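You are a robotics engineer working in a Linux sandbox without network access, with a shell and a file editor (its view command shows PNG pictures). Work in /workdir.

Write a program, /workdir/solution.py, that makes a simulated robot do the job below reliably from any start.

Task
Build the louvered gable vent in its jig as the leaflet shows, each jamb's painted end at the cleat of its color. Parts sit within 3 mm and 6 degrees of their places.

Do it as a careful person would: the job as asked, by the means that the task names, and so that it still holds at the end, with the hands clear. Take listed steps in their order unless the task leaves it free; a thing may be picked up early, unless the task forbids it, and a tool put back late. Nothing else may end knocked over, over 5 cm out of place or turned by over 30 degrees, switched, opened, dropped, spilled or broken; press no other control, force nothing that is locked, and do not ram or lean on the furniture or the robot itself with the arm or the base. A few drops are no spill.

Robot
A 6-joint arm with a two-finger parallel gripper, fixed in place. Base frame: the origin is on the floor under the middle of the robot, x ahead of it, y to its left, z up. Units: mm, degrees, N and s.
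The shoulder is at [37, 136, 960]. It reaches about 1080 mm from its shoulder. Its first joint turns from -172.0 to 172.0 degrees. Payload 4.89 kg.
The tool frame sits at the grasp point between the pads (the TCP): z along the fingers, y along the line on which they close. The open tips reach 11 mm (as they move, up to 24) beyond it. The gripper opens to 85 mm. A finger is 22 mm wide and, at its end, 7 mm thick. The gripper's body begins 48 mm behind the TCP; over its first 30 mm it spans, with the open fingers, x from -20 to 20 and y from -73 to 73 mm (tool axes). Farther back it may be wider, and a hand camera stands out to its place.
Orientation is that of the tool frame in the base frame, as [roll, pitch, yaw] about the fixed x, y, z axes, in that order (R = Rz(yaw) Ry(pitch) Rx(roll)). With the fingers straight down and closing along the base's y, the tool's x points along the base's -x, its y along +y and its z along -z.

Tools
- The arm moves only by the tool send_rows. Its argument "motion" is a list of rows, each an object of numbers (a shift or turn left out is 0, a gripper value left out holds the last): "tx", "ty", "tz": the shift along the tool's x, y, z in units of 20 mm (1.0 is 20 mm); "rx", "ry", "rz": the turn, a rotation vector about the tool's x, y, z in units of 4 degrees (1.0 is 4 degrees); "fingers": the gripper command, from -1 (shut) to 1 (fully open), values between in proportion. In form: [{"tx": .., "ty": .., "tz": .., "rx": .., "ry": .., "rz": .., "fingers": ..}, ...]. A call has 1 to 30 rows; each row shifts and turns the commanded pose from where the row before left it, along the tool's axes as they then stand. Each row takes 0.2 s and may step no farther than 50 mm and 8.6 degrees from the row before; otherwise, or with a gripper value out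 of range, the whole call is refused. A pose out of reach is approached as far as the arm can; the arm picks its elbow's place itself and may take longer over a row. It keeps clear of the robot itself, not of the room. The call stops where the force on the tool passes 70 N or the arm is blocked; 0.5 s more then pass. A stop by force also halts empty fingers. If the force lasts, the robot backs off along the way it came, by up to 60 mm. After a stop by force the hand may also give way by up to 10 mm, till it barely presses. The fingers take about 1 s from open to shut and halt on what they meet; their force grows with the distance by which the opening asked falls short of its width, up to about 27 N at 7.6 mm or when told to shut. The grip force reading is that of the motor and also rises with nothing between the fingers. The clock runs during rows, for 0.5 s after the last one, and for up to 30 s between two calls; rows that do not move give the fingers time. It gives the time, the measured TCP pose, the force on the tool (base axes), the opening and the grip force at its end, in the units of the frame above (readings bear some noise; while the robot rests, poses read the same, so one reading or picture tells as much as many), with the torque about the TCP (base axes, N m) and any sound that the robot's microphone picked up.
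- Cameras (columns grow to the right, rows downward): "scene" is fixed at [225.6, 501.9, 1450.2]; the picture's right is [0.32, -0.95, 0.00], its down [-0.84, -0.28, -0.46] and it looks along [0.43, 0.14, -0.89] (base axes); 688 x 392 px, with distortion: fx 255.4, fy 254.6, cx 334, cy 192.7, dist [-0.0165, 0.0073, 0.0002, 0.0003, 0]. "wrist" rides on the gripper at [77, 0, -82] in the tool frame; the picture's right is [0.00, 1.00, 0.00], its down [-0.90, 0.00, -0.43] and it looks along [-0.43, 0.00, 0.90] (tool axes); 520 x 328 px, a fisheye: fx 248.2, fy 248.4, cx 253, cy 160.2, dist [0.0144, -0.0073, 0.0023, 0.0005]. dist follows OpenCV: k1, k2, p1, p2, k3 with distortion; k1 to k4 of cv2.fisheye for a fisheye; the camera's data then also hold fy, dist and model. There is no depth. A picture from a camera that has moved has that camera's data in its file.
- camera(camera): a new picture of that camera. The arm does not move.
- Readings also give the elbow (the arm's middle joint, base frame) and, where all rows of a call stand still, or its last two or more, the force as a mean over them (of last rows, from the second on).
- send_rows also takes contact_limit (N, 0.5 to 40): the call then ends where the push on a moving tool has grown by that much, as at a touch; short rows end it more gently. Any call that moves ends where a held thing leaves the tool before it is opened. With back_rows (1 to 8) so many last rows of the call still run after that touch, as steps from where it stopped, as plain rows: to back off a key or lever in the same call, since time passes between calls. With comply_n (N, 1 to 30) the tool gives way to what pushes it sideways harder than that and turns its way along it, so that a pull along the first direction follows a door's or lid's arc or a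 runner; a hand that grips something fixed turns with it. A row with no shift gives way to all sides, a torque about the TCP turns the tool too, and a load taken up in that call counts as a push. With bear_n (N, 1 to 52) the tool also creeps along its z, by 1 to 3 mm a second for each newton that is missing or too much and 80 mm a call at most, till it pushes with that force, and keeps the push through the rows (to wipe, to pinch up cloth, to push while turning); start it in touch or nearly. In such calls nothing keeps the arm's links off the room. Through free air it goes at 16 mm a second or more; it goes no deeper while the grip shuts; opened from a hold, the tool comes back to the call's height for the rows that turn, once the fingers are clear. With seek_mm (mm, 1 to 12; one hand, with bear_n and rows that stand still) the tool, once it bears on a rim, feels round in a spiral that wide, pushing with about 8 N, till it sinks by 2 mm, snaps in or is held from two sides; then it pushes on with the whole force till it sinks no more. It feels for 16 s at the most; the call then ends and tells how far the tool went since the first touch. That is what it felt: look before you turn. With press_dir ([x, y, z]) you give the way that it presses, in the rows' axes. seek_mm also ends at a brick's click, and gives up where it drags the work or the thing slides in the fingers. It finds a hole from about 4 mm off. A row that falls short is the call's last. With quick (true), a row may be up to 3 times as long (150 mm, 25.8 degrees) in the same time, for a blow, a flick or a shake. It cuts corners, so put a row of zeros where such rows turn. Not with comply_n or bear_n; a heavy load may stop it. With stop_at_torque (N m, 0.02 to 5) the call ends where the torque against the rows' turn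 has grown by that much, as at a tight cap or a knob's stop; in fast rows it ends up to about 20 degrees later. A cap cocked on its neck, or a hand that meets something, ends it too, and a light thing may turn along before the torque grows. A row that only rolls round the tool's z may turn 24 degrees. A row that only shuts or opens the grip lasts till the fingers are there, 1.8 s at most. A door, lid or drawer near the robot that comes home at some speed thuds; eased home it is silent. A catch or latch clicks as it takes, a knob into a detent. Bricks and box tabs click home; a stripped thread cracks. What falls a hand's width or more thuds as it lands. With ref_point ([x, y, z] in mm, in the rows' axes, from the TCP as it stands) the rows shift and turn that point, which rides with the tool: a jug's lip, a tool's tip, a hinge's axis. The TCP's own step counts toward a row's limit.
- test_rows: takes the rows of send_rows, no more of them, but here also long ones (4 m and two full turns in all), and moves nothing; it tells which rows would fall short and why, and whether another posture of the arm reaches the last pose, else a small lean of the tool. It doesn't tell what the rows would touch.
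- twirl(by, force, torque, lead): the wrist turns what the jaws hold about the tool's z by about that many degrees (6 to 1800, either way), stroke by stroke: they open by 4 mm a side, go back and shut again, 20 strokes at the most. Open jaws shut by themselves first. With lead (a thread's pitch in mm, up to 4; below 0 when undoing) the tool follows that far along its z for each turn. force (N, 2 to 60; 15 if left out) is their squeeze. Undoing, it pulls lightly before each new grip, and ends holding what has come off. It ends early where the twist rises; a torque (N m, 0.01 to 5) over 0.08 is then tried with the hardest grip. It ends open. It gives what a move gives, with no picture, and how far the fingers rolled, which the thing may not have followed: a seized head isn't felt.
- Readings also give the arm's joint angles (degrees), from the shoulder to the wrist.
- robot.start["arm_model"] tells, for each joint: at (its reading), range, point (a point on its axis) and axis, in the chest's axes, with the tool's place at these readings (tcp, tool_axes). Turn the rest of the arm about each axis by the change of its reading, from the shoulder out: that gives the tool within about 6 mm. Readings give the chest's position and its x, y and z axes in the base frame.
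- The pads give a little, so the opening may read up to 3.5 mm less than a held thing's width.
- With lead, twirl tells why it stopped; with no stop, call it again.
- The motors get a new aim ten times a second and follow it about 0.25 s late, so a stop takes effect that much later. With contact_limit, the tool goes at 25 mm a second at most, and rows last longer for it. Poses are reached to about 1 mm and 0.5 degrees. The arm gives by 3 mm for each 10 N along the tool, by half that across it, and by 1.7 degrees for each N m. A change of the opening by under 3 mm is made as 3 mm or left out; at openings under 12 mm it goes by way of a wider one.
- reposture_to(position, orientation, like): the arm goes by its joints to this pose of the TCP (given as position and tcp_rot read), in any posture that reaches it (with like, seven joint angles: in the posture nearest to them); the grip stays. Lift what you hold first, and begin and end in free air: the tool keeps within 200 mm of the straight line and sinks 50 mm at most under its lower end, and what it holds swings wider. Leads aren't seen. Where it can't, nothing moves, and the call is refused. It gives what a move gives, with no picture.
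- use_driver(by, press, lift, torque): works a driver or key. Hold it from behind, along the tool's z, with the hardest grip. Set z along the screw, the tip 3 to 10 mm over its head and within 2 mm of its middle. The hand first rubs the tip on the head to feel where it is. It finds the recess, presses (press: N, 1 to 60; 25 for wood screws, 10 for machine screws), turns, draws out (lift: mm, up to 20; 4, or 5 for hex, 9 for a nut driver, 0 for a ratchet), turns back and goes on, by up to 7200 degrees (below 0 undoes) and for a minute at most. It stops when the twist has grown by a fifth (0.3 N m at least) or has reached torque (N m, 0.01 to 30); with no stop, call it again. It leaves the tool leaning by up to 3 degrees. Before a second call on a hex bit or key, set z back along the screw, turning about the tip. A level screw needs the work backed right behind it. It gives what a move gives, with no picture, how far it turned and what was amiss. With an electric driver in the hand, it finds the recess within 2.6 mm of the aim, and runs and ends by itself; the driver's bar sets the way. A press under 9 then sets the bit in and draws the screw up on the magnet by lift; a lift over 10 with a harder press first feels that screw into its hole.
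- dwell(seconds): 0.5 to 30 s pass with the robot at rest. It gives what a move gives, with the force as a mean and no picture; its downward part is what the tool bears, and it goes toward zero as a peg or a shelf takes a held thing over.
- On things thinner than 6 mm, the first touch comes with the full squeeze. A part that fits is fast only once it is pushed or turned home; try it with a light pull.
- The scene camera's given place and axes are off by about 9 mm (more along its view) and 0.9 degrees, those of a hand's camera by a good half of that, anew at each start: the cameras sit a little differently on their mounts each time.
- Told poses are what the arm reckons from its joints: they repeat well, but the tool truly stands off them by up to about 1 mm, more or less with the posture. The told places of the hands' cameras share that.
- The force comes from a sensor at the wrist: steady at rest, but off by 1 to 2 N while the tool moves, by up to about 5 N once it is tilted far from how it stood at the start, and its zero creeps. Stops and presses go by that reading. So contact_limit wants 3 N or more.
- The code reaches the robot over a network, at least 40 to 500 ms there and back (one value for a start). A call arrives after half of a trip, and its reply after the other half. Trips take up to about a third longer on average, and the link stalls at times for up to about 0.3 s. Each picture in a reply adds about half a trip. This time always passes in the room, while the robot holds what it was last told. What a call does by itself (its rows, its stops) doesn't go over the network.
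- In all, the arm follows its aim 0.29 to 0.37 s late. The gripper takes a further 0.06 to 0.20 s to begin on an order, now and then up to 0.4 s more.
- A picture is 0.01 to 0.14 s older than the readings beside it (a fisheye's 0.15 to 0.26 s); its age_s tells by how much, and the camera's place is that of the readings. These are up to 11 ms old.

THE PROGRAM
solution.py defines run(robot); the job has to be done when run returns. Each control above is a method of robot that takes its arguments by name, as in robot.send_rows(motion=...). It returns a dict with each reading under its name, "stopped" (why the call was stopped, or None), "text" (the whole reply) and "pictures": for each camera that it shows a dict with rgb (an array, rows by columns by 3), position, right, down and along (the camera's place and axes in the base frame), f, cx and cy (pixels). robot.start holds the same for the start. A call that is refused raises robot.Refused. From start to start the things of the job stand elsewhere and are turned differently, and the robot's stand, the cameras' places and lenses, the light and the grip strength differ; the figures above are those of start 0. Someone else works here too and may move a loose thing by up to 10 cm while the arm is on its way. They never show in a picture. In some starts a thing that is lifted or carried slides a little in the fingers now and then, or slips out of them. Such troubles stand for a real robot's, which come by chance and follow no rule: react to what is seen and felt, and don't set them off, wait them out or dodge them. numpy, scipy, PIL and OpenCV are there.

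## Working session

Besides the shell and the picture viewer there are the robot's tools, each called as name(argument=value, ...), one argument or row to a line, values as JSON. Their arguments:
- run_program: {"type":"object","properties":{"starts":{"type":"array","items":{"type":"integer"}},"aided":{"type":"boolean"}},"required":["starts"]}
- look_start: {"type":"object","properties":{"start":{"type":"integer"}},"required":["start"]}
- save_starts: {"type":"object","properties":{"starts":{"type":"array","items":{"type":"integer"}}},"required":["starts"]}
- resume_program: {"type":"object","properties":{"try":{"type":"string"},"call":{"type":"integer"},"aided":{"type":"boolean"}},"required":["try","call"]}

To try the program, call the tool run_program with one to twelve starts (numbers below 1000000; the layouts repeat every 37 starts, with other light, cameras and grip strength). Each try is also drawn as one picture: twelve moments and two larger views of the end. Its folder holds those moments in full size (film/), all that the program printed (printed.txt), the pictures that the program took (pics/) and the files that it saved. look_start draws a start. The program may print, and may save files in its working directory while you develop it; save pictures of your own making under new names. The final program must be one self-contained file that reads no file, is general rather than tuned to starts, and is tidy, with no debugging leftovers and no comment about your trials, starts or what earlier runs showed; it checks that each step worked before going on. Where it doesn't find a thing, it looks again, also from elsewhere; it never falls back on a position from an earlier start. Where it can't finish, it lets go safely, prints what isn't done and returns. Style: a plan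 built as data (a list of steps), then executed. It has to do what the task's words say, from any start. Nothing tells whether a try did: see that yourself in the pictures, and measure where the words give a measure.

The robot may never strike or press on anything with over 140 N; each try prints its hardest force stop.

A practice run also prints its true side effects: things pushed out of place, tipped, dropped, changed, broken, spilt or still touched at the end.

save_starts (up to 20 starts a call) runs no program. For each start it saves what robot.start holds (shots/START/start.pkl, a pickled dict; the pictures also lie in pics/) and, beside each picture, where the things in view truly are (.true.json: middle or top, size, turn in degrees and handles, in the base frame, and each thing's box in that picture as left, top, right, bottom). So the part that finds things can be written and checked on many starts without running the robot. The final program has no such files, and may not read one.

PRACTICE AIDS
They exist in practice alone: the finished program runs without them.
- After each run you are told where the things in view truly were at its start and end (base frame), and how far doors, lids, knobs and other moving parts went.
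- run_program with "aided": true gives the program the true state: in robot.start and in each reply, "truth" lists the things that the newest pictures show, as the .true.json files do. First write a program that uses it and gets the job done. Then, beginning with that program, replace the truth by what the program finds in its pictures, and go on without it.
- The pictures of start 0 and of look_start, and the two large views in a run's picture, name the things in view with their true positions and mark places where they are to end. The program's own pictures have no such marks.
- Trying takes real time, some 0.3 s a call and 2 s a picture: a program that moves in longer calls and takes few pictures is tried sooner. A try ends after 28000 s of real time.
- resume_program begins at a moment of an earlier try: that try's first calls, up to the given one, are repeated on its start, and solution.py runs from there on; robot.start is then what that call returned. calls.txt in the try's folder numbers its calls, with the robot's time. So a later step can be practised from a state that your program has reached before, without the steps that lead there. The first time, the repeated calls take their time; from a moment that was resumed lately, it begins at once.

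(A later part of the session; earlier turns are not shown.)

```bash
cd /workdir && cat src/c_arm.py src/d_find.py
```

```text
# ---------------------------------------------------------------- the arm

DOWN = turned(X, 180)          # fingers down, the camera on the +x side
FULL_OPENING = 85.0
ROLL_LIMIT = 172.0
CAMERA_IN_TOOL = np.array([78.0, 0.0, -82.0])


def tool_pose(reading):
    t = pose(reading['position'])
    t[:3, :3] = Rotation.from_euler('xyz', reading['tcp_rot'], degrees=True).as_matrix()
    return t


class Arm:
    """Moves the tool along straight ways and knows how far it reaches."""

    def __init__(self, robot):
        self.robot, self.reading = robot, robot.start
        self.command = self.at
        self.sag = np.zeros(3)     # by how much the tool falls short of its command hereabouts
        self.mount = np.eye(4)
        model = robot.start['arm_model']
        point, axis = np.array(model['point']) + robot.start['chest position'], np.array(model['axis'])
        tcp = np.add(model['tcp'], robot.start['chest position'])
        flat = point - np.outer(point @ axis[1], axis[1])
        self.hub = np.array([*point[0, :2], point[1, 2]])
        self.span = norm(flat[3] - flat[1]) + norm(flat[4] - flat[3])
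        self.aside = (point[5] - point[0]) @ axis[1]
        self.crank = abs((point[6] - point[5]) @ axis[5])
        self.hand_length = (tcp - point[5]) @ axis[6]

    @property
    def at(self):
        return tool_pose(self.reading)

    @property
    def aim(self):
        return pose(-self.sag) @ self.command

    @property
    def opening(self):
        return self.reading['finger_gap']

    def posture(self, tool):
        """Reach to spare (mm) and the last joint's angle at this pose of the tool."""
        x, z = tool[:3, 0], tool[:3, 2]
        wrist = tool[:3, 3] - self.hand_length * z - self.hub
        swing = np.arctan2(wrist[1], wrist[0]) - np.arcsin(min(1, self.aside / norm(wrist[:2])))
        across = np.array([-np.sin(swing), np.cos(swing), 0])
        crank = unit(np.cross(z, across))
        spare = self.span - norm(wrist - self.aside * across - self.crank * crank)
        return spare, np.degrees(np.arctan2(np.cross(x, crank) @ z, -x @ crank))

    def reaches(self, tool, spare=6.0):
        left, roll = self.posture(tool)
        return left >= spare and abs(roll) <= ROLL_LIMIT

    def inward(self, tool, distance):
        return pose(distance * unit((self.hub - tool[:3, 3]) * (1, 1, 0))) @ tool

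    def drawn_in(self, tool, spare=10.0):
        """The pose, shifted towards the robot till it is within reach."""
        while self.posture(tool)[0] < spare:
            tool = self.inward(tool, 4)
        return tool

    def way(self, start, end, step):
        """Poses from start to end. The tool swings about the upright, the way that its last joint allows."""
        swing = wrapped(heading(end @ turned(Z, 90)) - heading(start @ turned(Z, 90)))
        swing = swing + 360 * np.round((self.posture(start)[1] - self.posture(end)[1] - swing) / 360)
        shift = end[:3, 3] - start[:3, 3]
        tilt = gap_between(start, turned(Z, -swing) @ end)[1]
        count = int(max(np.ceil(norm(shift) / step), np.ceil(np.hypot(swing, norm(tilt)) / min(7.0, step / 2)), 1))
        poses = []
        for share in np.arange(1, count + 1) / count:
            t = turned(Z, swing * share) @ start @ pose(turn=tilt * share)
            t[:3, 3] = start[:3, 3] + shift * share
            poses.append(t)
        return poses

    def send(self, poses, openings=None, rest=0, **limits):
        """Runs through the poses, a row each. With a contact_limit it returns whether it was stopped."""
        commands = [pose(self.sag) @ p for p in list(poses) + [poses[-1]] * rest]
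        for first in range(0, len(commands), 30):
            rows = []
            for i, command in enumerate(commands[first:first + 30], first):
                shift, turn = gap_between(self.command, command)
                row = dict(zip(('tx', 'ty', 'tz', 'rx', 'ry', 'rz'), map(float, [*shift / 20, *turn / 4])))
                if openings is not None:
                    opening = openings[min(i, len(openings) - 1)]
                    row['fingers'] = float(np.clip(2 * opening / FULL_OPENING - 1, -1, 1))
                rows.append(row)
                self.command = command
            self.reading = self.robot.send_rows(motion=rows, **limits)
            if self.reading['stopped']:
                self.command = pose(self.sag) @ self.at
                note('   stop', self.reading['stopped'], self.reading['force'], self.opening)  # DEV
                if 'contact_limit' not in limits:
                    raise Trouble(f"the arm was stopped ({self.reading['stopped']})")
                return True
        return False

    def move(self, *targets, step=35.0, opening=None, rest=1, **limits):
        poses, start = [], self.aim
        for target in targets:
            poses += self.way(start, target, step)
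            start = target
        return self.send(poses, None if opening is None else [opening], rest, **limits)

    def learn_sag(self, share=0.8):
        """Call it at rest in free air: later moves make up for what the tool misses its aim by."""
        self.sag = self.sag + share * (self.aim - self.at)[:3, 3]
        turn = gap_between(self.aim, self.at)[1]
        self.command = self.command @ pose(turn=turn * (np.abs(turn) > 0.7))

    def grip(self, opening):
        self.send([self.aim], [opening], rest=1)

    def look(self, camera='wrist'):
        data = self.robot.camera(camera=camera)['pictures'][camera]
        if camera == 'wrist':
            return Picture(data, self.mount, self.at, self.opening)
        return Picture(data, np.eye(4))


# ---------------------------------------------------------------- finding things

def colours(picture, points):
    """Logarithms of the colours that show at these points."""
    return np.log(picture.sample(picture.pixels(points)) + 8)


class Chart:
    """A level area, seen from above: the edges and the redness on which the pictures agree at a height."""

    CELL = 2.0

    def __init__(self, pictures, centre, half_size):
        self.pictures, self.centre, self.layers = pictures, centre, {}
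        xs, ys = (np.arange(-h, h + 1, self.CELL) for h in half_size)
        self.cells = np.stack([*np.meshgrid(xs, ys), np.zeros((len(ys), len(xs)))], -1)

    def layer(self, height):
        """Per cell: edge strength times the cosine and sine of twice its direction, and redness."""
        height = round(height)
        if height not in self.layers:
            points = carry(self.centre, self.cells)
            points[..., 2] = height
            total, weights = 0.0, 0.25
            for picture in self.pictures:
                sparse = points[::4, ::4]
                seen = picture.visible(sparse.reshape(-1, 3), []).reshape(sparse.shape[:2])
                if seen.sum() < 20:
                    continue
                steep = unit(picture.eye - sparse)[..., 2]
                weight = cv2.erode((seen * steep ** 4).astype(np.float32), np.ones((3, 3)))
                weight = cv2.resize(weight, points.shape[1::-1])[..., None]
                colour = colours(picture, points)
                gx, gy = (cv2.Sobel(colour, -1, *order, scale=0.125) for order in ((1, 0), (0, 1)))
                edge = np.stack([(gx * gx - gy * gy).sum(2), (2 * gx * gy).sum(2)], -1)
                edge /= 0.5 * (norm(edge) + cv2.GaussianBlur(norm(edge), (0, 0), 1.5))[..., None] + 0.07 ** 2
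                edge -= 0.7 * cv2.GaussianBlur(edge, (0, 0), 3)
                red = colour[..., 0] - colour[..., 1]
                red = np.clip((red - np.median(red[::4, ::4][seen])) / 0.15, -1, 1)
                total, weights = total + weight * np.dstack([edge, red]), weights + weight
            self.layers[height] = (total / weights + np.zeros(points.shape)).astype(np.float32)
        return self.layers[height]

    def stencil(self, shape, lie, outline, redness):
        """Weights that pick out of a layer these level pieces of line and the face between them."""
        reach = int(norm(outline[..., :2]).max() / self.CELL) + 3
        span = np.arange(-reach, reach + 1) * self.CELL
        cells = block(span, span, [outline[0, 0, 2] - 0.5])[:, [1, 0, 2]]
        stencil = np.zeros((len(cells), 3))
        for a, b in outline[..., :2]:
            along = unit(b - a)
            normal, apart = along[::-1] * (-1, 1), cells[:, :2] - (a + b) / 2
            line = np.maximum(1 - np.abs(apart @ normal) / self.CELL, 0) * (np.abs(apart @ along) <= norm(b - a) / 2)
            stencil[:, :2] += np.outer(line, (normal[0] ** 2 - normal[1] ** 2, 2 * normal[0] * normal[1]))
        stencil /= norm(stencil).sum()
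        face = shape.holds(carry(inverse(lie), cells))
        stencil[:, 2] = redness * face / max(face.sum(), 1)
        return stencil.reshape(len(span), len(span), 3).astype(np.float32)

    def search(self, shape, lie, headings, redness=0.0, count=6, levels=1):
        """The likeliest poses of a shape that lies so (a pose above the origin), best first."""
        pieces = carry(lie, shape.pieces)
        pieces = pieces[np.abs(pieces[:, 0, 2] - pieces[:, 1, 2]) < 0.1]
        heights = pieces[:, 0, 2].round(1)
        stencils = {h: self.stencil(shape, lie, pieces[heights == h], redness) for h in np.unique(heights)[-levels:]}
        best, best_heading = np.full(self.cells.shape[:2], -9.0), np.zeros(self.cells.shape[:2])
        for angle in headings:
            score = 0
            for height, stencil in stencils.items():
                swing = cv2.getRotationMatrix2D((len(stencil) // 2,) * 2, -float(angle), 1)
                swung = cv2.warpAffine(stencil, swing, stencil.shape[:2]) @ turned(Z, 2 * angle)[:3, :3].T
                score += sum(cv2.filter2D(self.layer(height)[..., k], -1, swung[..., k], borderType=cv2.BORDER_CONSTANT)
                             for k in range(3))
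            best_heading[score > best] = angle
            best = np.maximum(best, score)
        peaks = np.argwhere(best == cv2.dilate(best, np.ones((7, 7))))
        found = []
        for cell in sorted(map(tuple, peaks), key=lambda c: -best[c])[:20 * count]:
            at = self.centre @ pose(self.cells[cell], Z * best_heading[cell])
            at[2, 3] = 0
            if all(norm(gap_between(other, at)[0] * (1 / 12, 1, 1)) > 6 for _, other in found):
                found.append((best[cell], at))
        return [(score, at @ lie) for score, at in found[:count]]
```

```bash
cd /workdir && cat src/d_find2.py
```

```text
BENCH = 740.0
CLEATS_APART, CLEATS_Y = 181.0, -120.0
STAND_PITCH = 45.7
FEET = {'red jamb': [0], 'blue jamb': [0], 'rail': [0, STAND_BOARD], 'slat': [STAND_BOARD]}
ON_BENCH = [5, 5, 0.6, 0.5, 0.15, 3]
MOUNT_SLACK, JITTER = [6, 6, 8, 0.8, 0.8, 0.8], [0.4, 0.4, 0.4, 0.07, 0.07, 0.07]


def find_jig(picture):
    """The jig's rough pose, from its red and its blue cleat and the white lettering between them, or None."""
    red, green, blue = np.moveaxis(picture.data['rgb'] + 6.0, -1, 0)

    def patches(mask):
        _, _, sizes, centres = cv2.connectedComponentsWithStats(mask.astype(np.uint8))
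        return picture.on_level(centres[1:][sizes[1:, 4] > 8], BENCH + JIG_BOARD + 12)

    best, found = 1.15, None
    for a, b in itertools.product(patches((red > 1.9 * green) & (green < 1.2 * blue) & (red > 50)),
                                  patches((blue > 1.35 * red) & (blue > 35))):
        if abs(norm(b - a) - CLEATS_APART) < 18:
            at = pose((a + b) / 2, Z * np.degrees(np.arctan2(*(b - a)[1::-1]))) @ pose((0, -CLEATS_Y, -12))
            lines = carry(at, block(CLEATS_Y + np.array([-3, 0, 3, -15, 15]), np.linspace(-35, 35, 30), [0])[:, [1, 0, 2]])
            white = picture.sample(picture.pixels(lines)).min(1).reshape(5, -1).mean(1) + 1
            if white[:3].max() / white[3:].max() > best:
                best, found = white[:3].max() / white[3:].max(), at
    return found


def find_leaflet(pictures, jig):
    """The pose behind the jig at which the leaflet's white rim shows best, and how well it does."""
    width, back, height = LEAFLET
    slope = np.array([0, back, height])
    shares = np.linspace(0, 1, 14)[1:-1, None]

    def rim(inset):
        foot, side = unit(slope) * inset, X * (width / 2 - inset)
        across = (shares - 0.5) * width * X
        return np.vstack([across + foot, across + slope - foot, shares * slope + side, shares * slope - side])

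    feet = block(np.arange(-300, 301, 6), np.arange(120, 361, 6), [-JIG_BOARD])
    whites = [np.log(p.rgb.min(2) + 15) for p in pictures]
    found = []
    for angle in range(-24, 25, 2):
        total, count = 0, 10
        for picture, white in zip(pictures, whites):
            inner, outer = (picture.pixels(carry(jig, feet[:, None] + carry(turned(Z, angle), rim(d)))) for d in (6, -6))
            step = picture.sample(inner, white) - picture.sample(outer, white)
            total, count = total + (np.clip(step, -0.6, 0.6) * picture.shows(outer)).sum(1), count + picture.shows(outer).sum(1)
        score = total / count
        found.append((score.max(), jig @ pose(feet[score.argmax()], Z * angle)))
    return max(found, key=lambda f: f[0])


def paint_of(jamb, pictures, others):
    """'red' or 'blue' if the jamb's painted end differs so from its bare one, else None."""
    end, half, top = JAMB_SIZE / 2
    spots = np.vstack([block((2.5 - end, 6 - end), (-5, 0, 5), [top]), block([-end], (-5, 0, 5), (0, 10, 20)),
                       block((2.5 - end, 6 - end), (-half, half), (0, 10, 20))])
    tints = []
    for points in (carry(jamb.at, spots), carry(jamb.at, spots * (-0.85, 1, 1))):
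        seen = np.vstack([colours(p, points)[p.visible(points, [jamb, *others])] for p in pictures])
        if len(seen) < 4:
            return None
        tints.append(np.median(seen - seen.mean(1, keepdims=True), 0))
    red, green, blue = tints[0] - tints[1]
    return 'blue' if blue - red > 0.6 else 'red' if red + blue - 2 * green > 0.3 else None


def nearest(pictures, thing, count=5):
    """The pictures that show the most of a thing."""
    points = carry(thing.at, thing.shape.pieces[::3, 0])
    worth = [p.visible(points, []).mean() / norm(p.eye - thing.at[:3, 3]) ** 2 for p in pictures]
    return [pictures[i] for i in np.argsort(worth)[::-1][:count]]


def overlap(a, b):
    middles = a.shape.pieces.mean(1) * 0.9
    return not is_clear(carry(a.at, middles), [b], 0.5)


def find_frame(pictures, bench):
    """The face frame, or None. The camera's mount is fitted along with it."""
    lie = pose(Z * (bench + FRAME_SIZE[2] / 2))
    was = pictures[0].mount.copy()
    for picture in pictures:
        centre = pose(picture.on_level((picture.data['cx'], picture.data['cy']), bench))
        score, at = Chart([picture], centre, (300, 300)).search(SHAPES['frame'], lie, range(0, 180, 2), -0.3, count=1)[0]
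        for quarter in (0, 90) if score > 0.25 else ():
            frame = Thing('frame', at @ turned(Z, quarter))
            near = nearest(pictures, frame)
            for reach in (16, 10, 6, 4):
                share, count = fit(near, [([frame], [8, 8, 0.3, 0.05, 0.05, 3])], (), reach, MOUNT_SLACK, JITTER)[frame]
            if share > 0.75 and count > 100:
                return frame
            pictures[0].mount[:] = was
    return None


def standing(bar, bench):
    """The bar's pose, set upright on the bench or in the stand, whichever is nearer."""
    half = SIZES[bar.kind][2] / 2
    foot = min(FEET[bar.kind], key=lambda f: abs(bench + f + half - bar.at[2, 3]))
    return pose((*bar.at[:2, 3], bench + foot + half), Z * heading(bar.at))


def find_bars(pictures, jig, kinds, known):
    """As many of these bars as can be seen standing on the bench or in the stand."""
    chart = Chart(pictures, jig @ pose((20, 50, 0)), (580, 350))
    bench, wanted, found = jig[2, 3] - JIG_BOARD, list(kinds), []
    shares = {}
    for kind in dict.fromkeys(kinds):
        for foot in FEET[kind]:
            lie = pose(Z * (bench + foot + SIZES[kind][2] / 2))
            headings = range(0, 360 if 'jamb' in kind else 180, 2)
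            for _, at in chart.search(SHAPES[kind], lie, headings, 0.12, count=5 + 2 * kinds.count(kind)):
                shares[Thing(kind, at)] = None

    def rate(bar):
        near = nearest(pictures, bar)
        for reach in (6, 3):
            share, count = fit(near, [([bar], ON_BENCH)], known + found, reach)[bar]
        painted = 'jamb' not in bar.kind or paint_of(bar, near, known + found) == bar.kind.split()[0]
        return share * (count > 40 and painted and not any(overlap(bar, t) for t in known + found))

    while wanted:
        shares = {bar: rate(bar) if share is None else share for bar, share in shares.items() if bar.kind in wanted}
        best = max(shares, key=shares.get, default=None)
        if best is None or shares[best] < 0.66:
            break
        best.at = standing(best, bench)
        found.append(best)
        wanted.remove(best.kind)
        shares = {bar: None if norm(bar.at[:3, 3] - best.at[:3, 3]) < 110 else share
                  for bar, share in shares.items() if share > 0.5 and bar is not best and not overlap(bar, best)}
        if best.at[2, 3] - SIZES[best.kind][2] / 2 > bench + 1:
            for kind, side in itertools.product(('slat', 'rail'), (-1, 1)):
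                shares[Thing(kind, best.at @ pose(Y * side * STAND_PITCH))] = None
    return found
```

```bash
cd /workdir && cat src/e_job.py; cat x_t.py x_dev.py build.py
```

```text
# ---------------------------------------------------------------- handling

GRIP_DEPTH = 24.0
ON_BENCH_NEAR = [5, 5, 0.1, 0.3, 0.05, 3]
IN_HAND = [5, 0.3, 0.1, 0.1, 0.05, 0.15]
IN_JIG = [0.8, 0.8, 0.05, 0.05, 0.02, 0.2]
DRIFT = [1, 1, 0.6, 0.08, 0.08, 0.15]


def raised(t, height):
    return pose(Z * height) @ t


class Grasp:
    """A way to take a part. `tool` is the tool's pose in the part once it is held.

    A part at the edge of the arm's reach is met `askew` (a rotation vector in its own axes, about
    the line between the pads); the closing pads then turn it straight.
    """

    def __init__(self, tool, width, askew=(0, 0, 0), cost=0.0):
        self.tool, self.width, self.askew, self.cost = tool, width, np.asarray(askew, float), cost
        self.opening = width + 14 + 0.5 * norm(self.askew)

    def meeting(self, part, back=0.0):
        """The tool's pose for taking the part, or so far above it."""
        pivot = pose(carry(self.tool, Z * 12))
        return part @ pivot @ pose(turn=self.askew) @ pose(Z * back) @ inverse(pivot) @ self.tool


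def bar_grasps(size):
    """Grasps from above, each with the bar's end in the camera's view."""
    grasps = []
    for tilt, overhang in ((0, 80), (10, 86), (20, 94), (30, 105), (40, 125), (45, 135), (-15, 55)):
        for along, side in itertools.product(size[0] / 2 - overhang + np.arange(0, 46, 15), (0, 180)):
            tips = turned(Z, side) @ pose((along, 0, size[2] / 2 - GRIP_DEPTH)) @ DOWN @ turned(Y, tilt)
            tool = tips @ pose(-Z * finger_reach(size[1]))
            for lean, twist in itertools.product(np.arange(-32, 33, 4), (-9, -5, 0, 5, 9)):
                cost = 0.5 * abs(tilt) + 0.4 * max(abs(along) - 20, 0) + 3 * (abs(lean) + abs(twist))
                if along < 76:
                    grasps.append(Grasp(tool, size[1], (lean, 0, twist), cost))
    return sorted(grasps, key=lambda g: g.cost)


def frame_grasps():
    """Grasps across one of the frame's bars, the tips just clear of the bench."""
    grasps = []
    for bar, side, along in itertools.product(range(4), (90, -90), (0, 25, -25)):
        middle = (FRAME_SIZE[bar % 2] - FRAME_BAR) / 2
        height = finger_reach(FRAME_BAR) + 1.5 - FRAME_SIZE[2] / 2
        tool = turned(Z, 90 * bar) @ pose((middle, along, height), Z * side) @ DOWN
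        grasps.append(Grasp(tool, FRAME_BAR, cost=5 * (bar % 2) + abs(along)))
    return sorted(grasps, key=lambda g: g.cost)


# Where the wrist camera looks from, in the jig's axes: x, y, the way it faces and the tool's tilt.
NEAR_VIEWS = [(420, -40, 180, 10), (320, -170, 90, 0), (250, -120, 0, 10), (0, -140, 90, 0), (130, -60, 180, 10),
              (-230, 0, 180, 10), (-330, -110, 90, 0), (-130, -80, 0, 10), (-420, 0, 0, 10)]
FAR_VIEWS = [(-110, 110, 0, 10), (130, 130, 0, 10), (370, 150, 180, 10)]


class Job:
    def __init__(self, robot):
        self.arm = Arm(robot)
        self.jig, self.leaflet, self.loose, self.placed = None, None, [], []
        self.held, self.hold = None, None

    @property
    def things(self):
        return [t for t in (self.jig, self.leaflet, self.held) if t] + self.placed + self.loose

    @property
    def bench(self):
        return self.jig.at[2, 3] - JIG_BOARD

    # ------------------------------------------------------------ getting about

    def travel(self, target, opening=None):
        """Goes up, across and down to the target, bending the way towards the robot where it has to."""
        arm = self.arm
        outline = np.vstack(hand_points(FULL_OPENING))
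        level = self.jig.at[2, 3] + 115
        if self.held:
            outline = np.vstack([outline, carry(self.hold, self.held.shape.pieces[:, 0])])
            level -= 25
        ends = [raised(t, max(0, level - carry(t, outline)[:, 2].min())) for t in (arm.aim, target)]
        poses = [ends[0]] + arm.way(*ends, 30)
        bends = np.array([norm((self.backed_off(t, outline, 4) - t)[:3, 3]) for t in poses])
        steps = np.arange(len(poses))
        bends = (bends - 12 * np.abs(steps - steps[:, None])).max(1)
        poses = [arm.inward(t, bend) for t, bend in zip(poses, bends)]
        poses = arm.way(arm.aim, poses[0], 30) + poses[1:] + arm.way(poses[-1], target, 20)
        arm.send(poses, None if opening is None else [opening], rest=2)

    def backed_off(self, tool, outline, spare):
        """The pose, shifted towards the robot till it is within reach and clear of the leaflet."""
        for _ in range(100):
            if self.arm.posture(tool)[0] > spare and (not self.leaflet or is_clear(carry(tool, outline), [self.leaflet], 12)):
                break
            tool = self.arm.inward(tool, 4)
        return tool

    def look_from(self, views, height=290):
        pictures = []
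        for x, y, facing, tilt in views:
            tool = self.jig.at @ pose((x, y, height), Z * (facing + 180)) @ DOWN @ turned(Y, tilt) @ pose(-CAMERA_IN_TOOL)
            self.travel(self.backed_off(tool, np.vstack(hand_points(FULL_OPENING)), 20), FULL_OPENING)
            pictures.append(self.arm.look())
        return pictures

    # ------------------------------------------------------------ finding

    def spot_jig(self):
        """The jig's rough pose: from the scene camera, else from a sweep of the wrist camera."""
        arm = self.arm
        found = find_jig(arm.look('scene'))
        start = heading(pose(turn=Z * np.degrees(np.arctan2(*(arm.at[:3, 3] - arm.hub)[1::-1]))))
        for swing in (0, 25, 50, 75, -25, -50):
            if found is not None:
                return found
            arm.move(pose((*arm.hub[:2], BENCH + 330), Z * (start + swing)) @ pose(X * 560, Z * 180) @ DOWN, rest=2)
            found = find_jig(arm.look())
            found = find_jig(arm.look('scene')) if found is None else found
        raise Trouble('the jig was not found')

    def get_bearings(self, kinds):
        self.jig = Thing('jig', self.spot_jig())
        pictures = self.look_from(NEAR_VIEWS)
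        frame = find_frame(pictures, BENCH)
        if frame is None:
            raise Trouble('the frame was not found')
        score, self.jig.at = Chart(pictures, self.jig.at, (190, 190)).search(
            self.jig.shape, pose(Z * (BENCH + JIG_BOARD)), range(-8, 9), count=1, levels=4)[0]
        lscore, at = find_leaflet(pictures, self.jig.at)
        self.leaflet = Thing('leaflet', at)
        pictures += self.look_from(FAR_VIEWS)
        self.loose = [frame] + find_bars(pictures, self.jig.at, [k for k in kinds if k != 'frame'], [self.jig, frame])
        groups = [([self.jig] + self.loose, [2, 2, 1, 0.05, 0.05, 0.5])] + [([t], [2, 2, 0.05, 0.05, 0.02, 1]) for t in self.loose]
        found = fit(pictures, groups, (), 4, MOUNT_SLACK, JITTER)
        note('bearings', score, lscore, [v[0] for v in found.values()], gap_between(np.eye(4), self.arm.mount), self.jig.at[:3, 3], carry(at, (0, 96, 132))[:2])  # DEV

    def survey(self, kinds):
        pictures = self.look_from(NEAR_VIEWS + FAR_VIEWS)
        known = [self.jig] + self.placed
        frame = find_frame(pictures, self.bench)
        self.loose = [frame] if frame else []
        self.loose += find_bars(pictures, self.jig.at, [k for k in kinds if k != 'frame'], known + self.loose)
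        note('survey', [t.kind for t in self.loose])  # DEV

    # ------------------------------------------------------------ taking

    def has_room(self, tool, opening, taken):
        """Whether the hand touches nothing at this pose; the fingers may be round the thing taken."""
        fingers, body = (carry(tool, points) for points in hand_points(opening))
        hand = np.vstack([fingers, body])
        return (hand[:, 2].min() > self.bench + 1 and is_clear(hand, [self.leaflet], 8)
                and is_clear(body, [taken], 4) and is_clear(hand, [t for t in self.things if t is not taken], 1.2))

    def choose(self, thing, seat):
        """The best grasp that serves both on the bench and at the seat, and the way round that the part goes in."""
        arm = self.arm
        for grasp in frame_grasps() if thing.kind == 'frame' else bar_grasps(SIZES[thing.kind]):
            tool = grasp.meeting(thing.at)
            if not (arm.reaches(tool) and arm.reaches(grasp.meeting(thing.at, 35), 3)):
                continue
            flips = [np.eye(4)] if 'jamb' in thing.kind else [np.eye(4), turned(Z, 180)]
            flips = [f for f in flips if arm.reaches(seat @ f @ grasp.tool)
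                     and self.has_room(seat @ f @ grasp.tool, grasp.width + 12, thing)]
            if flips and self.has_room(tool, grasp.opening, thing):
                roll = arm.posture(tool)[1]
                return grasp, min(flips, key=lambda f: abs(arm.posture(seat @ f @ grasp.tool)[1] - roll))
        raise Trouble(f'the {thing.kind} cannot be reached')

    def pick(self, kind, seat):
        arm = self.arm
        thing = min((t for t in self.loose if t.kind == kind), key=lambda t: norm(t.at[:3, 3] - arm.hub), default=None)
        if thing is None:
            raise Trouble(f'no {kind} was found')
        grasp, flip = self.choose(thing, seat)
        self.travel(arm.drawn_in(grasp.meeting(thing.at, 60 if kind != 'frame' else 110), 4), FULL_OPENING)
        was = thing.at
        share, count = fit([arm.look()], [([thing], ON_BENCH_NEAR)], self.things)[thing]
        note('pick', kind, grasp.cost, share, count, gap_between(was, thing.at)[0], call())  # DEV
        if share < 0.62:
            raise Trouble(f'the {kind} is no longer where it was')
        arm.learn_sag()
        arm.move(grasp.meeting(thing.at, 35), opening=grasp.opening, rest=3)
        arm.learn_sag()
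        if arm.move(grasp.meeting(thing.at), step=5, contact_limit=6):
            raise Trouble(f'the fingers met something on their way to the {kind}')
        arm.grip(0)
        miss = gap_between(grasp.meeting(thing.at), arm.at)
        if abs(arm.opening - grasp.width) > 1.5:
            raise Trouble(f'the fingers did not close on the {kind}')
        self.loose.remove(thing)
        self.held, self.hold = thing, inverse(grasp.tool @ pose(miss[0] * (1, 0, 1), miss[1] * Y))
        arm.look()  # DEV
        arm.move(grasp.meeting(thing.at, 30), step=6)
        return flip

    def tool_for(self, part):
        return part @ inverse(self.hold)

    def check(self):
        arm = self.arm
        if abs(arm.opening - (FRAME_BAR if self.held.kind == 'frame' else SIZES[self.held.kind][1])) > 1.5:
            raise Trouble(f'the {self.held.kind} has left the fingers')
        self.held.at = arm.at @ self.hold
        was, jig = self.held.at, self.jig.at
        groups = [([self.held], IN_HAND if self.held.kind != 'frame' else [3, 3, 1, 1, 1, 0.5]), ([self.jig] + self.placed, DRIFT)]
        found = fit([arm.look()], groups + [([t], IN_JIG) for t in self.placed], self.things, reach=8)
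        self.hold = inverse(arm.at) @ self.held.at
        note(' check', found[self.held], gap_between(was, self.held.at), 'jig', found[self.jig][0], gap_between(jig, self.jig.at)[0], true_gap(self.held), call())  # DEV

    def bring(self, part, tolerance=0.6):
        """Brings the held part to a pose in free air, as exactly as the arm can."""
        arm = self.arm
        ends = np.outer([-0.5, 0.5], X * SIZES[self.held.kind])
        for attempt in range(6):
            arm.learn_sag(0.7)
            if attempt:
                arm.move(raised(self.tool_for(part), 5) @ turned(Z, (-1) ** attempt), rest=0)
            arm.move(self.tool_for(part), step=3)
            miss = carry(inverse(part) @ arm.at @ self.hold, ends) - ends
            if np.abs(miss * (0.7, 1, 0.7)).max() < tolerance:
                break

    def feel(self, tag, part):  # DEV
        ends = np.outer([-0.5, 0.5], X * SIZES[self.held.kind])  # DEV
        R = self.jig.at[:3, :3].T  # DEV
        miss, force = carry(inverse(part) @ self.arm.at @ self.hold, ends) - ends, R @ self.arm.reading['force']  # DEV
        if np.abs(miss).max() > 1.3 or norm(force) > 2.5: note(' ', tag, miss, force, R @ self.arm.reading['ft_torque'])  # DEV

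    # ------------------------------------------------------------ placing

    def stow(self, at):
        arm, thing = self.arm, self.held
        thing.at = at
        self.held = None
        self.placed.append(thing)
        arm.move(raised(arm.aim, 45), step=10, rest=0)
        arm.move(arm.drawn_in(raised(arm.aim, 25)), opening=FULL_OPENING, rest=4)
        f = fit([arm.look()], [([self.jig] + self.placed, DRIFT)] + [([t], IN_JIG) for t in self.placed], self.things)
        note(' placed', f[thing], gap_between(self.jig.at, thing.at), true_gap(thing), call())  # DEV

    def put_jamb(self, step):
        arm = self.arm
        seat = pose((step.at, 0, JAMB_SIZE[2] / 2), Z * 90)
        self.pick(step.kind, self.jig.at @ seat)
        self.travel(self.tool_for(raised(self.jig.at @ seat, 30)))
        self.check()
        self.bring(raised(self.jig.at @ seat, 20))
        arm.move(self.tool_for(raised(self.jig.at @ seat, -1.5)), step=3, contact_limit=12)
        self.feel('down', self.jig.at @ seat)  # DEV
        arm.grip(JAMB_SIZE[1] + 16)
        self.stow(self.jig.at @ seat)

    def slot(self, y):
        """The pose midway between the jambs' tops, this far along them."""
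        red, blue = (carry(t.at, (y, 0, JAMB_SIZE[2] / 2)) for t in self.placed[:2])
        return pose((red + blue) / 2, Z * np.degrees(np.arctan2(*(blue - red)[1::-1])))

    def enter(self, y, flip, depth, roll):
        """Sets the held bar upright into both grooves, one end after the other."""
        arm = self.arm
        height = SIZES[self.held.kind][2]

        def bar(x, z, roll=0.0):
            return self.slot(y) @ pose((x, 0, z), Y * roll) @ pose(Z * height / 2) @ flip

        self.travel(self.tool_for(bar(0, 16)))
        self.check()
        side = np.sign((arm.at[:3, 0] @ self.jig.at[:3, 0]))
        roll = side * roll
        self.bring(bar(-side * 2.5, 4 + 100 * sin(abs(roll)), roll))
        for tag, p in (('low', bar(-side * 2.5, 0, roll)), ('out', bar(side * 2, 0, roll)), ('level', bar(side * 2, -depth)), ('mid', bar(0, -depth))):
            arm.move(self.tool_for(p), step=2)
            self.feel(tag, p)  # DEV

    def put_rail(self, step):
        arm = self.arm
        flip = self.pick(step.kind, self.slot(step.at) @ pose(Z * -25))
        self.enter(step.at, flip, 4, 2.0)
        p = self.slot(step.at) @ pose(Z * -26) @ flip
        arm.move(self.tool_for(p), step=4, contact_limit=10)
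        self.feel('down', p)  # DEV
        arm.grip(RAIL_SIZE[1] + 12)
        self.stow(self.slot(step.at) @ pose(Z * -25))

    def put_slat(self, step):
        arm = self.arm
        flip = self.pick(step.kind, self.slot(step.at) @ pose(Z * 26))
        self.enter(step.at - 0.1, flip, 2.5, 1.6)
        edge = self.slot(step.at) @ pose(-Y * MOUTH / 2)

        def slat(lean):
            return edge @ turned(X, -lean) @ pose((0, 4.4, 26 - 4.3)) @ flip

        lean = max([0] + [a for a in range(2, 23, 2) if arm.reaches(self.tool_for(slat(a + 4)))
                          and self.has_room(self.tool_for(slat(a + 4)), 30, self.held)])
        arm.send([self.tool_for(slat(a)) for a in np.linspace(0, lean, 2 + lean // 3)], rest=1)
        self.feel('lean %d' % lean, slat(lean))  # DEV
        start = arm.aim
        arm.grip(13)
        push = 24 * tan(22 - lean)
        away = edge[:3, :3] @ (0, cos(lean), -sin(lean))
        openings = np.linspace(13, 30, 5)
        arm.send([pose(away * (share * push + (gap - 13) / 2 + 2.5 * share)) @ start for share, gap in zip(np.linspace(0, 1, 5), openings)], openings, rest=3)
        self.stow(self.slot(step.at) @ turned(X, -LOUVER) @ pose(Z * -32.2))

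    def put_frame(self, step):
        arm = self.arm
        flip = self.pick(step.kind, self.slot(0) @ pose(Z * FRAME_SIZE[2] / 2))

        def frame(z):
            return self.slot(0) @ pose(Z * (z + FRAME_SIZE[2] / 2)) @ flip

        self.travel(self.tool_for(frame(25)))
        self.check()
        self.bring(frame(16))
        for z in (9, 6, 3, 0):
            stop = arm.move(self.tool_for(frame(z)), step=2, contact_limit=8)
            self.feel(z, frame(z))  # DEV
            if stop:
                break
        arm.grip(arm.opening + 14)
        self.stow(frame(0))


# ---------------------------------------------------------------- the plan

Step = collections.namedtuple('Step', 'name kind put at')

PLAN = [
    Step('red tipped jamb, at the red cleat', 'red jamb', Job.put_jamb, -JAMB_X),
    Step('blue tipped jamb, at the blue cleat', 'blue jamb', Job.put_jamb, JAMB_X),
    Step('rail at the painted ends', 'rail', Job.put_rail, -RAIL_Y),
    Step('rail at the bare ends', 'rail', Job.put_rail, RAIL_Y),
    Step('first slat from the painted ends', 'slat', Job.put_slat, MOUTHS_Y[0]),
    Step('second slat', 'slat', Job.put_slat, MOUTHS_Y[1]),
    Step('third slat', 'slat', Job.put_slat, MOUTHS_Y[2]),
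    Step('fourth slat', 'slat', Job.put_slat, MOUTHS_Y[3]),
    Step('face frame, on the dowels', 'frame', Job.put_frame, 0.0),
]
def run(robot):
    global REC,NOTES
    NOTES=open('notes.txt','w')
    robot=REC=Rec(robot); job=Job(robot); arm=job.arm; done=0
    try:
        job.get_bearings([s.kind for s in PLAN])
        for i,step in enumerate(PLAN):
            for attempt in range(3):
                snap(job,str(len(robot.log)-1))
                try:
                    step.put(job,step); done+=1; break
                except Trouble as t:
                    print(str(t)[:60],call()); note('TROUBLE',str(t),call(),arm.opening); arm.look(); arm.look('scene')
                    if job.held and arm.opening>5: raise
                    job.held=None; arm.grip(arm.opening+12); arm.move(arm.drawn_in(raised(arm.aim,60)))
                    job.survey([s.kind for s in PLAN[i:]])
            else: break
    except Trouble as t: print('GAVE UP',t)
    finally:
        robot.save(); print('done',done)
import pickle, time, base64, zlib
np.set_printoptions(precision=2,suppress=True,linewidth=200)
def _f(a):
    if isinstance(a,(tuple,list,np.ndarray)): return '('+' '.join(_f(b) for b in a)+')'
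    if isinstance(a,(float,np.floating)): return '%.2f'%a if abs(a)<10 else '%.1f'%a
    return str(a)
NOTES=None
def note(*a): print(*[_f(b) for b in a],file=NOTES,flush=True)
class Rec:
    def __init__(s,r): s.r=r; s.start=r.start; s.Refused=r.Refused; s.log=[('start',{},r.start)]
    def __getattr__(s,n):
        def f(**k):
            o=getattr(s.r,n)(**k); s.log.append((n,k,o)); return o
        return f
    def save(s): pickle.dump(s.log,open('log.pkl','wb'))
def from_truth(t):
    n=t['name']; c=np.array(t['centre'],float); z0=t['foot_top_z'][0]
    if 'jamb' in n: return Thing(n.split()[0]+' jamb',pose((*c[:2],z0+28),Z*(t['yaw']+90)))
    k={'louver slat':'slat','thick frame rail':'rail','face frame':'frame'}.get(n)
    if k: return Thing(k,pose((*c[:2],z0+{'slat':26,'rail':25,'frame':7.5}[k]),Z*t['yaw']))
REC=None
def call(): return '#%d'%(len(REC.log)-1) if REC else ''
def true_gap(thing):
    tr=[o['truth'] for _,_,o in REC.log if o.get('truth')] if REC else []
    if not tr: return ''
    tr=tr[-1]; tr=tr['things'] if isinstance(tr,dict) else tr
    t=min(tr,key=lambda t:norm(np.array(t['centre'])-thing.at[:3,3]))
    c=np.array(t['centre'])-thing.at[:3,3]-Z*5*('jamb' in t['name'])
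    return 'TRUE '+_f(thing.at[:3,:3].T@c)+' tilt %s'%t.get('tilt')
def snap(job,name):
    d={k:v for k,v in job.__dict__.items() if k!='arm'}; enc=lambda v:('T',v.kind,v.at) if isinstance(v,Thing) else [enc(x) for x in v] if isinstance(v,list) else v
    d={k:enc(v) for k,v in d.items() if k not in('reference',)}; d['arm']={k:v for k,v in job.arm.__dict__.items() if k not in('robot','reading')}
    pickle.dump(d,open('snap_%s.pkl'%name,'wb'))
def restore(robot,blob):
    d=pickle.loads(base64.b64decode(blob)); dec=lambda v:Thing(*v[1:]) if isinstance(v,tuple) and v[:1]==('T',) else [dec(x) for x in v] if isinstance(v,list) else v
    job=Job.__new__(Job); arm=job.arm=Arm.__new__(Arm); arm.__dict__.update(d.pop('arm')); arm.robot=robot
    job.__dict__.update({k:dec(v) for k,v in d.items()})
    arm.reading=robot.dwell(seconds=.5)
    return job
import sys,glob,base64
src=''.join(open(f).read() for f in sorted(glob.glob('/workdir/src/*.py')))
if len(sys.argv)>1:
    for f in sys.argv[1:]:
        if f.endswith('.pkl'): src+='\n\nBLOB=%r\n'%base64.b64encode(open(f,'rb').read())
        else: src+='\n\n'+open(f).read()
else:
    src=''.join(l for l in src.splitlines(True) if '# DEV' not in l)
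open('/workdir/solution.py','w').write(src)
```

View /workdir/start0/pics/000_scene.png

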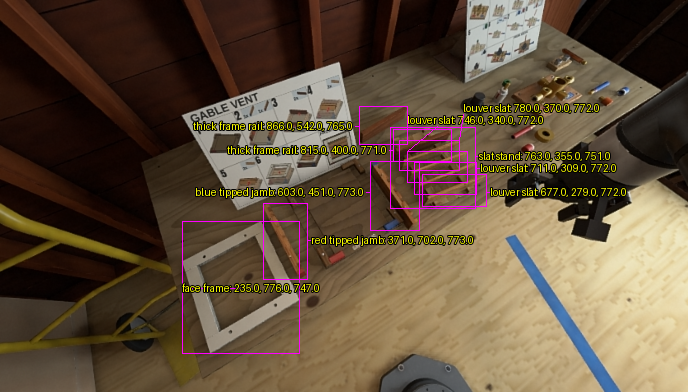

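```bash
cd /workdir && cat dev.py inhand.py t15.py plan_t.py; ls runs | tail -15; ls v | tail -40; cat runs/019_start90/notes.txt
```

```text
import glob, pickle, json, time, sys
exec(''.join(open(f).read() for f in sorted(glob.glob('/workdir/src/*.py'))))
exec(open('/workdir/x_dev.py').read())
from PIL import Image
def save(a,n): Image.fromarray(a).save(n)
def overlay(p,things,k=3,g=.7):
    im=cv2.resize((255*(p.data['rgb']/255.)**g).astype(np.uint8),None,fx=k,fy=k,interpolation=cv2.INTER_CUBIC)
    for t in things:
        e=Edges(p,t,things,3)
        if not e.count: continue
        off,st=e.match(.8)
        for i,o,s,w in zip(e.index,off,st,e.weight):
            a,b=t.shape.pieces[i]; uv=(p.pixels(carry(t.at,[a*.7+b*.3,a*.3+b*.7]))+.5)*k-.5
            cv2.line(im,*[tuple((u*16).astype(int)) for u in uv],(0,255,0) if abs(o)<.9 and s>.02 else (255,0,255),1,cv2.LINE_AA,4)
    return im
def pics_of(run,mount):
    L=pickle.load(open(f'/workdir/runs/{run}/log.pkl','rb')); out=[]; r=L[0][2]
    for i,(n,k,o) in enumerate(L):
        if n=='camera':
            if k['camera']=='wrist': p=Picture(o['pictures']['wrist'],mount,tool_pose(r),r['finger_gap']); p.call=i; out.append(p)
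        elif 'position' in o: r=o
    return out
def snap_of(run,name): return pickle.load(open(f'/workdir/runs/{run}/snap_{name}.pkl','rb'))
def tile(ims,n):
    ims=list(ims)+[ims[0]*0]*(-len(ims)%n)
    return np.vstack([np.hstack(ims[i:i+n]) for i in range(0,len(ims),n)])
JIGS=json.load(open('/workdir/jigs.json'))
def survey_of(run):
    L=pickle.load(open(f'/workdir/runs/{run}/log.pkl','rb')); s=int(run.split('start')[1])%37
    truth=[t for t in map(from_truth,json.load(open(f'/workdir/shots/{s}/pics/000_scene.true.json'))['things']) if t]
    return pics_of(run,np.eye(4)),Picture(L[0][2]['pictures']['scene'],np.eye(4)),pose((*JIGS[str(s)][:2],752),Z*JIGS[str(s)][2]),truth
from dev import *
def cases(run):
    L=pickle.load(open(f'runs/{run}/log.pkl','rb')); N=open(f'runs/{run}/notes.txt').read().splitlines()
    sn=sorted(int(f.split('snap_')[1][:-4]) for f in glob.glob(f'runs/{run}/snap_*.pkl'))
    mount=snap_of(run,sn[0])['arm']['mount']; P={p.call:p for p in pics_of(run,mount)}
    for l in N:
        if l.startswith('pick'): kind=l.split(' ')[1]+(' jamb' if 'jamb' in l else ''); c0=int(l.split('#')[1]); cost=float(l.split()[2+('jamb' in l)])
        if l.startswith(' check'):
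            c=int(l.split('#')[1]); ref=min(k for k in P if k>c0)
            d=snap_of(run,max(s for s in sn if s<c0)); T=[Thing(*t[1:]) for t in d['loose']]
            th=min((t for t in T if t.kind==kind),key=lambda t:norm(t.at[:3,3]-P[ref].tool[:3,3]))
            fit([P[c0]],[([th],ON_BENCH_NEAR)],T)
            hold=inverse(P[ref].tool)@th.at
            if kind!='frame': hold[1,3]=0; hold[:3,:3]=(pose(turn=0*X))[:3,:3]@np.linalg.svd(hold[:3,:3]*[[1,0,1],[0,1,0],[1,0,1]])[0]@np.linalg.svd(hold[:3,:3]*[[1,0,1],[0,1,0],[1,0,1]])[2]
            yield kind,cost,P[ref],P[c],hold,l.split('TRUE')[1]
if __name__=='__main__':
    for run in [r.split('/')[1] for r in sorted(glob.glob('runs/019*'))][:7]+['019_start96']:
        for kind,cost,a,b,hold,tr in cases(run):
            if kind!=sys.argv[1]: continue
            o=[]
            for p in (a,b):
                t=Thing(kind,p.tool@hold)
                for r in (8,4): f=fit([p],[([t],[5,.5,6,.1,4,.3])],(),r)[t]
                g=gap_between(p.tool@hold,t.at); o.append(np.r_[f[0],g[0][[0,2]],g[1][1]])
            note(run[-2:],int(cost),o[0],o[1],(o[1]-o[0])[1:],tr)
from inhand import *
ims=[]; out=[]
def end_step(p,t):
    size=SIZES[t.kind]; sgn=np.sign((inverse(p.tool)@t.at)[0,0]); xs=np.arange(-50,20,.5)
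    ys=np.linspace(-.3,.3,5)*size[1]
    if 'jamb' in t.kind: ys=np.linspace(2.5,7,5)*(1 if 'red' in t.kind else -1)
    pts=carry(t.at,block(sgn*(size[0]/2+xs),ys,[size[2]/2])).reshape(len(xs),-1,3)
    c=colours(p,pts).mean(1); ok=p.shows(p.pixels(pts[:,2]),1)
    st=norm(c[6:]-c[:-6])*ok[6:]; x=xs[3:-3]
    return st[abs(x)<3].max(),st[x<-6].max(),xs[ok].max()
for run in [r.split('/')[1] for r in sorted(glob.glob('runs/019*'))]:
    for kind,cost,a,b,hold,tr in cases(run):
        if kind=='frame': continue
        t=Thing(kind,a.tool@hold); r=end_step(a,t); out.append(r)
        if r[0]<.3: 
            ims.append(overlay(a,[t],k=2)[:240,380:640]); note(run[-2:],kind,r)
out=np.array(out); print(np.percentile(out,[0,5,25,50,75,95,100],axis=0).T)
save(tile(ims[:12],6),'v/a.png')
from dev import *
jigs=json.load(open('jigs.json')); leaf=pickle.load(open('leaf.pkl','rb'))
class R: pass
def hand_points(opening):
    half,tip=opening/2,finger_reach(opening)
    side=np.vstack([block(np.linspace(-11,11,4),(half,half+7),[tip]),block(np.linspace(-11,11,4),[half+13],tip-np.array([12,24,36])),
        block((-20,0,20),(half+5,half+16,half+27),[tip-48]),block((-20,0,20),(25,half+30),(-50,-75))])
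    body=np.vstack([block(np.linspace(-20,20,7),np.linspace(-18,18,7),[-48]),block(np.linspace(-38,38,9),np.linspace(-36,36,7),[-78]),
        block(np.linspace(55,100,7),np.linspace(-24,24,7),(-72,-105))]+[np.array(ring((0,0,-z),r))[:,0] for z,r in((130,45),(180,45),(230,60),(290,65))])
    return np.vstack([side,side*(1,-1,1)]),body
def clear(points,things,margin,floor=740):
    if points[:,2].min()<floor+margin: return False
    for t in things:
        q=carry(inverse(t.at),points); q=q[norm(q)<t.shape.radius+margin]
        if len(q) and t.shape.holds(q,margin+(8 if t.kind=='leaflet' else 0)).any(): return False
    return True
def cands(kind):
    size=SIZES[kind]; out=[]
    for tilt in (-15,0,10,20,30,40,45):
        least=np.interp(tilt,(-15,0,10,20,30,40,45),(45,20,14,6,-5,-25,-35))+size[0]/2-100
        for along in least+np.array([0,15,30,45]):
            if along>75: continue
            for side in (0,180):
                g=turned(Z,side)@pose((along,0,size[2]/2-24))@DOWN@turned(Y,tilt)@pose(-Z*finger_reach(size[1]))
                for lean in (0,4,-4,8,-8,12,-12,16,-16,20,-20,25,-25,30,-30):
                    for tw in (0,5,-5,9,-9):
                        if lean and tw and abs(tw)>5: continue
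                        c=abs(tilt)*.5+max(abs(along)-20,0)*.4+abs(lean)*3+abs(tw)*3
                        out.append((c,tilt,along,side,lean,tw,g))
    return sorted(out,key=lambda c:c[0])
C={k:cands(k) for k in ('red jamb','blue jamb','rail','slat')}
for s in range(37):
    r=R(); r.start=pickle.load(open(f'shots/{s}/start.pkl','rb')); arm=Arm(r)
    J=pose((*jigs[str(s)][:2],752),Z*jigs[str(s)][2])
    T=[t for t in map(from_truth,json.load(open(f'shots/{s}/pics/000_scene.true.json'))['things']) if t]
    fixed=[Thing('jig',J),Thing('leaflet',leaf[s])]; line=[]
    steps=[('red jamb',pose((-101,0,28),Z*90)),('blue jamb',pose((101,0,28),Z*90))]+[('rail',pose((0,y,31+60))) for y in (-92,92)]+[('slat',pose((0,y,56+26+10))) for y in MOUTHS_Y]
    for kind,seat in steps:
        ts=[t for t in T if t.kind==kind]
        if not ts: line.append(kind[:4]+' unseen'); continue
        t=min(ts,key=lambda t:norm(t.at[:2,3])); T.remove(t); res=None; w=SIZES[kind][1]
        for c,tilt,along,side,lean,tw,g in C[kind]:
            piv=pose((g[0,3],0,SIZES[kind][2]/2-12)); pick=t.at@piv@pose(turn=X*lean)@pose(turn=Z*tw)@inverse(piv)@g
            if not arm.reaches(pick,6): continue
            seats=[q for q in ([J@seat] if 'jamb' in kind else [J@seat,J@seat@turned(Z,180)]) if arm.reaches(q@g,6)]
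            if not seats: continue
            f,b=hand_points(w+14+abs(lean)*.5+abs(tw)*.4)
            if not(clear(carry(pick,f),T+fixed,2) and clear(carry(pick,b),T+fixed+[t],4)): continue
            if not any(clear(carry(q@g,np.vstack([f,b])),T+fixed,2) for q in seats): continue
            res=(tilt,int(along),lean,tw); break
        fixed.append(Thing(kind,J@seat@pose((0,0,-60 if 'jamb' not in kind else 0))))
        st='S' if t.at[2,3]-SIZES[kind][2]/2>743 else ''
        if res is None or res[0] or res[2] or res[3] or res[1]>30: line.append(f'{kind[:4]}{st}{res}')
    mx=[max([a for a in range(-10,36) if any(arm.reaches(J@pose((0,y-5.5,56))@turned(X,-a)@pose((0,4.4,22))@turned(Z,z)@pose((20.5,0,26))@DOWN,6) for z in(0,180))],default=None) for y in MOUTHS_Y]
    print(s,mx,' '.join(line))
017_start83
017_start84
017_start85
018_start86
018_start87
019_start88
019_start89
019_start90
019_start91
019_start92
019_start93
019_start94
019_start95
019_start96
019_start97
017_start75.pkl
017_start77.pkl
017_start79.pkl
017_start81.pkl
017_start83.pkl
017_start85.pkl
a.png
b.png
e0.png
e1.png
e10.png
e11.png
e12.png
e13.png
e2.png
e3.png
e4.png
e5.png
e6.png
e7.png
e8.png
e9.png
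bearings 1.71 0.36 (0.63 0.90 0.80 0.85 0.85 0.78 0.81 0.77 0.77 0.69) ((5.48 -0.17 -9.63) (0.07 -0.31 0.04)) (440.8 669.1 752.2) (675.2 923.9)
pick red jamb 4.00 0.84 63.0 (-0.03 -0.09 0.00) #27
   stop stopped in row 4: the held thing left the tool; the commanded pose is now the measured one (-0.30 0.10 -0.50) 0.00
TROUBLE the arm was stopped (stopped in row 4: the held thing left the tool; the commanded pose is now the measured one) #33 0.00
survey (frame rail blue jamb slat red jamb rail slat slat slat)
pick red jamb 4.00 0.83 62.4 (0.28 -0.05 -0.02) #63
 check (0.74 39.2) ((-0.24 -0.15 -0.00) (0.01 -0.01 0.02)) jig 0.72 (0.15 -0.60 -0.22) TRUE (0.29 0.29 -0.13) tilt 0 #70
 placed (0.88 55.5) ((-100.6 -0.11 28.0) (0.00 -0.00 90.2)) TRUE (0.06 -0.56 0.07) tilt 0 #76
pick blue jamb 4.00 0.92 59.8 (-0.13 0.03 0.00) #79
 check (0.75 30.8) ((0.21 0.15 0.02) (-0.00 0.01 0.08)) jig 0.71 (0.02 0.60 -0.40) TRUE (-0.36 -0.44 0.01) tilt 0 #86
  down ((-0.09 0.06 0.24) (-0.09 -0.12 -0.06)) (-0.26 -0.61 3.30) (0.06 -0.02 0.00)
 placed (0.88 60.0) ((100.6 -0.14 28.0) (-0.00 -0.00 90.0)) TRUE (0.00 0.16 0.69) tilt 0 #100
pick rail 0.20 0.88 34.2 (-0.58 -1.03 -0.01) #102
 check (0.73 19.7) ((0.10 -0.66 -0.01) (0.03 -0.00 -0.15)) jig 0.74 (0.08 -0.42 0.16) TRUE (0.40 0.74 -0.07) tilt 0 #109
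  down ((0.32 0.02 2.09) (0.32 -0.16 1.75)) (-0.68 -0.58 2.60) (-0.10 -0.13 0.01)
 placed (0.94 35.5) ((0.54 -92.1 31.0) (-0.08 0.08 -0.00)) TRUE (0.39 0.77 0.65) tilt 0 #121
pick rail 0.20 0.65 34.2 (-0.35 -1.12 -0.01) #123
 check (0.84 19.0) ((1.09 -0.24 0.00) (0.01 0.00 -0.05)) jig 0.75 (-0.22 -0.12 -0.14) TRUE (-0.01 0.93 -0.14) tilt 0 #130
  down ((0.12 0.34 2.50) (0.12 -0.07 2.15)) (-0.08 -0.21 3.30) (-0.14 -0.04 -0.01)
 placed (0.89 34.1) ((-0.64 92.5 31.0) (0.04 0.06 -0.09)) TRUE (0.91 -0.35 1.06) tilt 0 #142
pick slat 0.20 0.82 31.3 (0.68 -0.55 -0.00) #144
 check (0.93 15.2) ((-0.71 -0.22 -0.00) (0.02 -0.00 -0.06)) jig 0.76 (0.00 0.13 0.49) TRUE (-0.40 0.20 -0.38) tilt 0 #151
 placed (0.70 45.1) ((0.35 -54.1 29.5) (-35.0 0.15 -0.08)) TRUE (-0.07 0.04 0.12) tilt 36 #168
pick slat 0.20 0.94 37.3 (0.61 -0.36 -0.01) #170
 check (0.86 16.9) ((-1.01 -0.16 0.00) (0.00 -0.00 -0.03)) jig 0.67 (-0.01 0.01 -0.08) TRUE (-0.19 0.29 -0.02) tilt 0 #177
 placed (0.79 44.8) ((0.80 -18.5 29.6) (-34.9 0.12 -0.23)) TRUE (-0.28 0.30 0.05) tilt 36 #188
pick slat 0.20 0.97 52.6 (-0.31 0.55 -0.01) #191
 check (0.82 14.4) ((0.43 0.01 -0.00) (0.03 0.00 -0.09)) jig 0.57 (0.19 0.54 0.33) TRUE (-0.38 0.24 -0.01) tilt 0 #198
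 placed (0.94 46.5) ((-0.04 17.2 29.5) (-34.8 0.12 0.06)) TRUE (1.35 -0.45 -0.36) tilt 36 #209
pick slat 0.20 0.92 28.1 (0.42 -0.28 -0.00) #211
   stop stopped in row 5: the held thing left the tool; the commanded pose is now the measured one (0.40 -0.30 -0.30) 0.00
TROUBLE the arm was stopped (stopped in row 5: the held thing left the tool; the commanded pose is now the measured one) #217 0.00
survey (frame)
TROUBLE no slat was found #245 85.2
survey (frame)
TROUBLE no slat was found #273 85.2
survey (frame)
```

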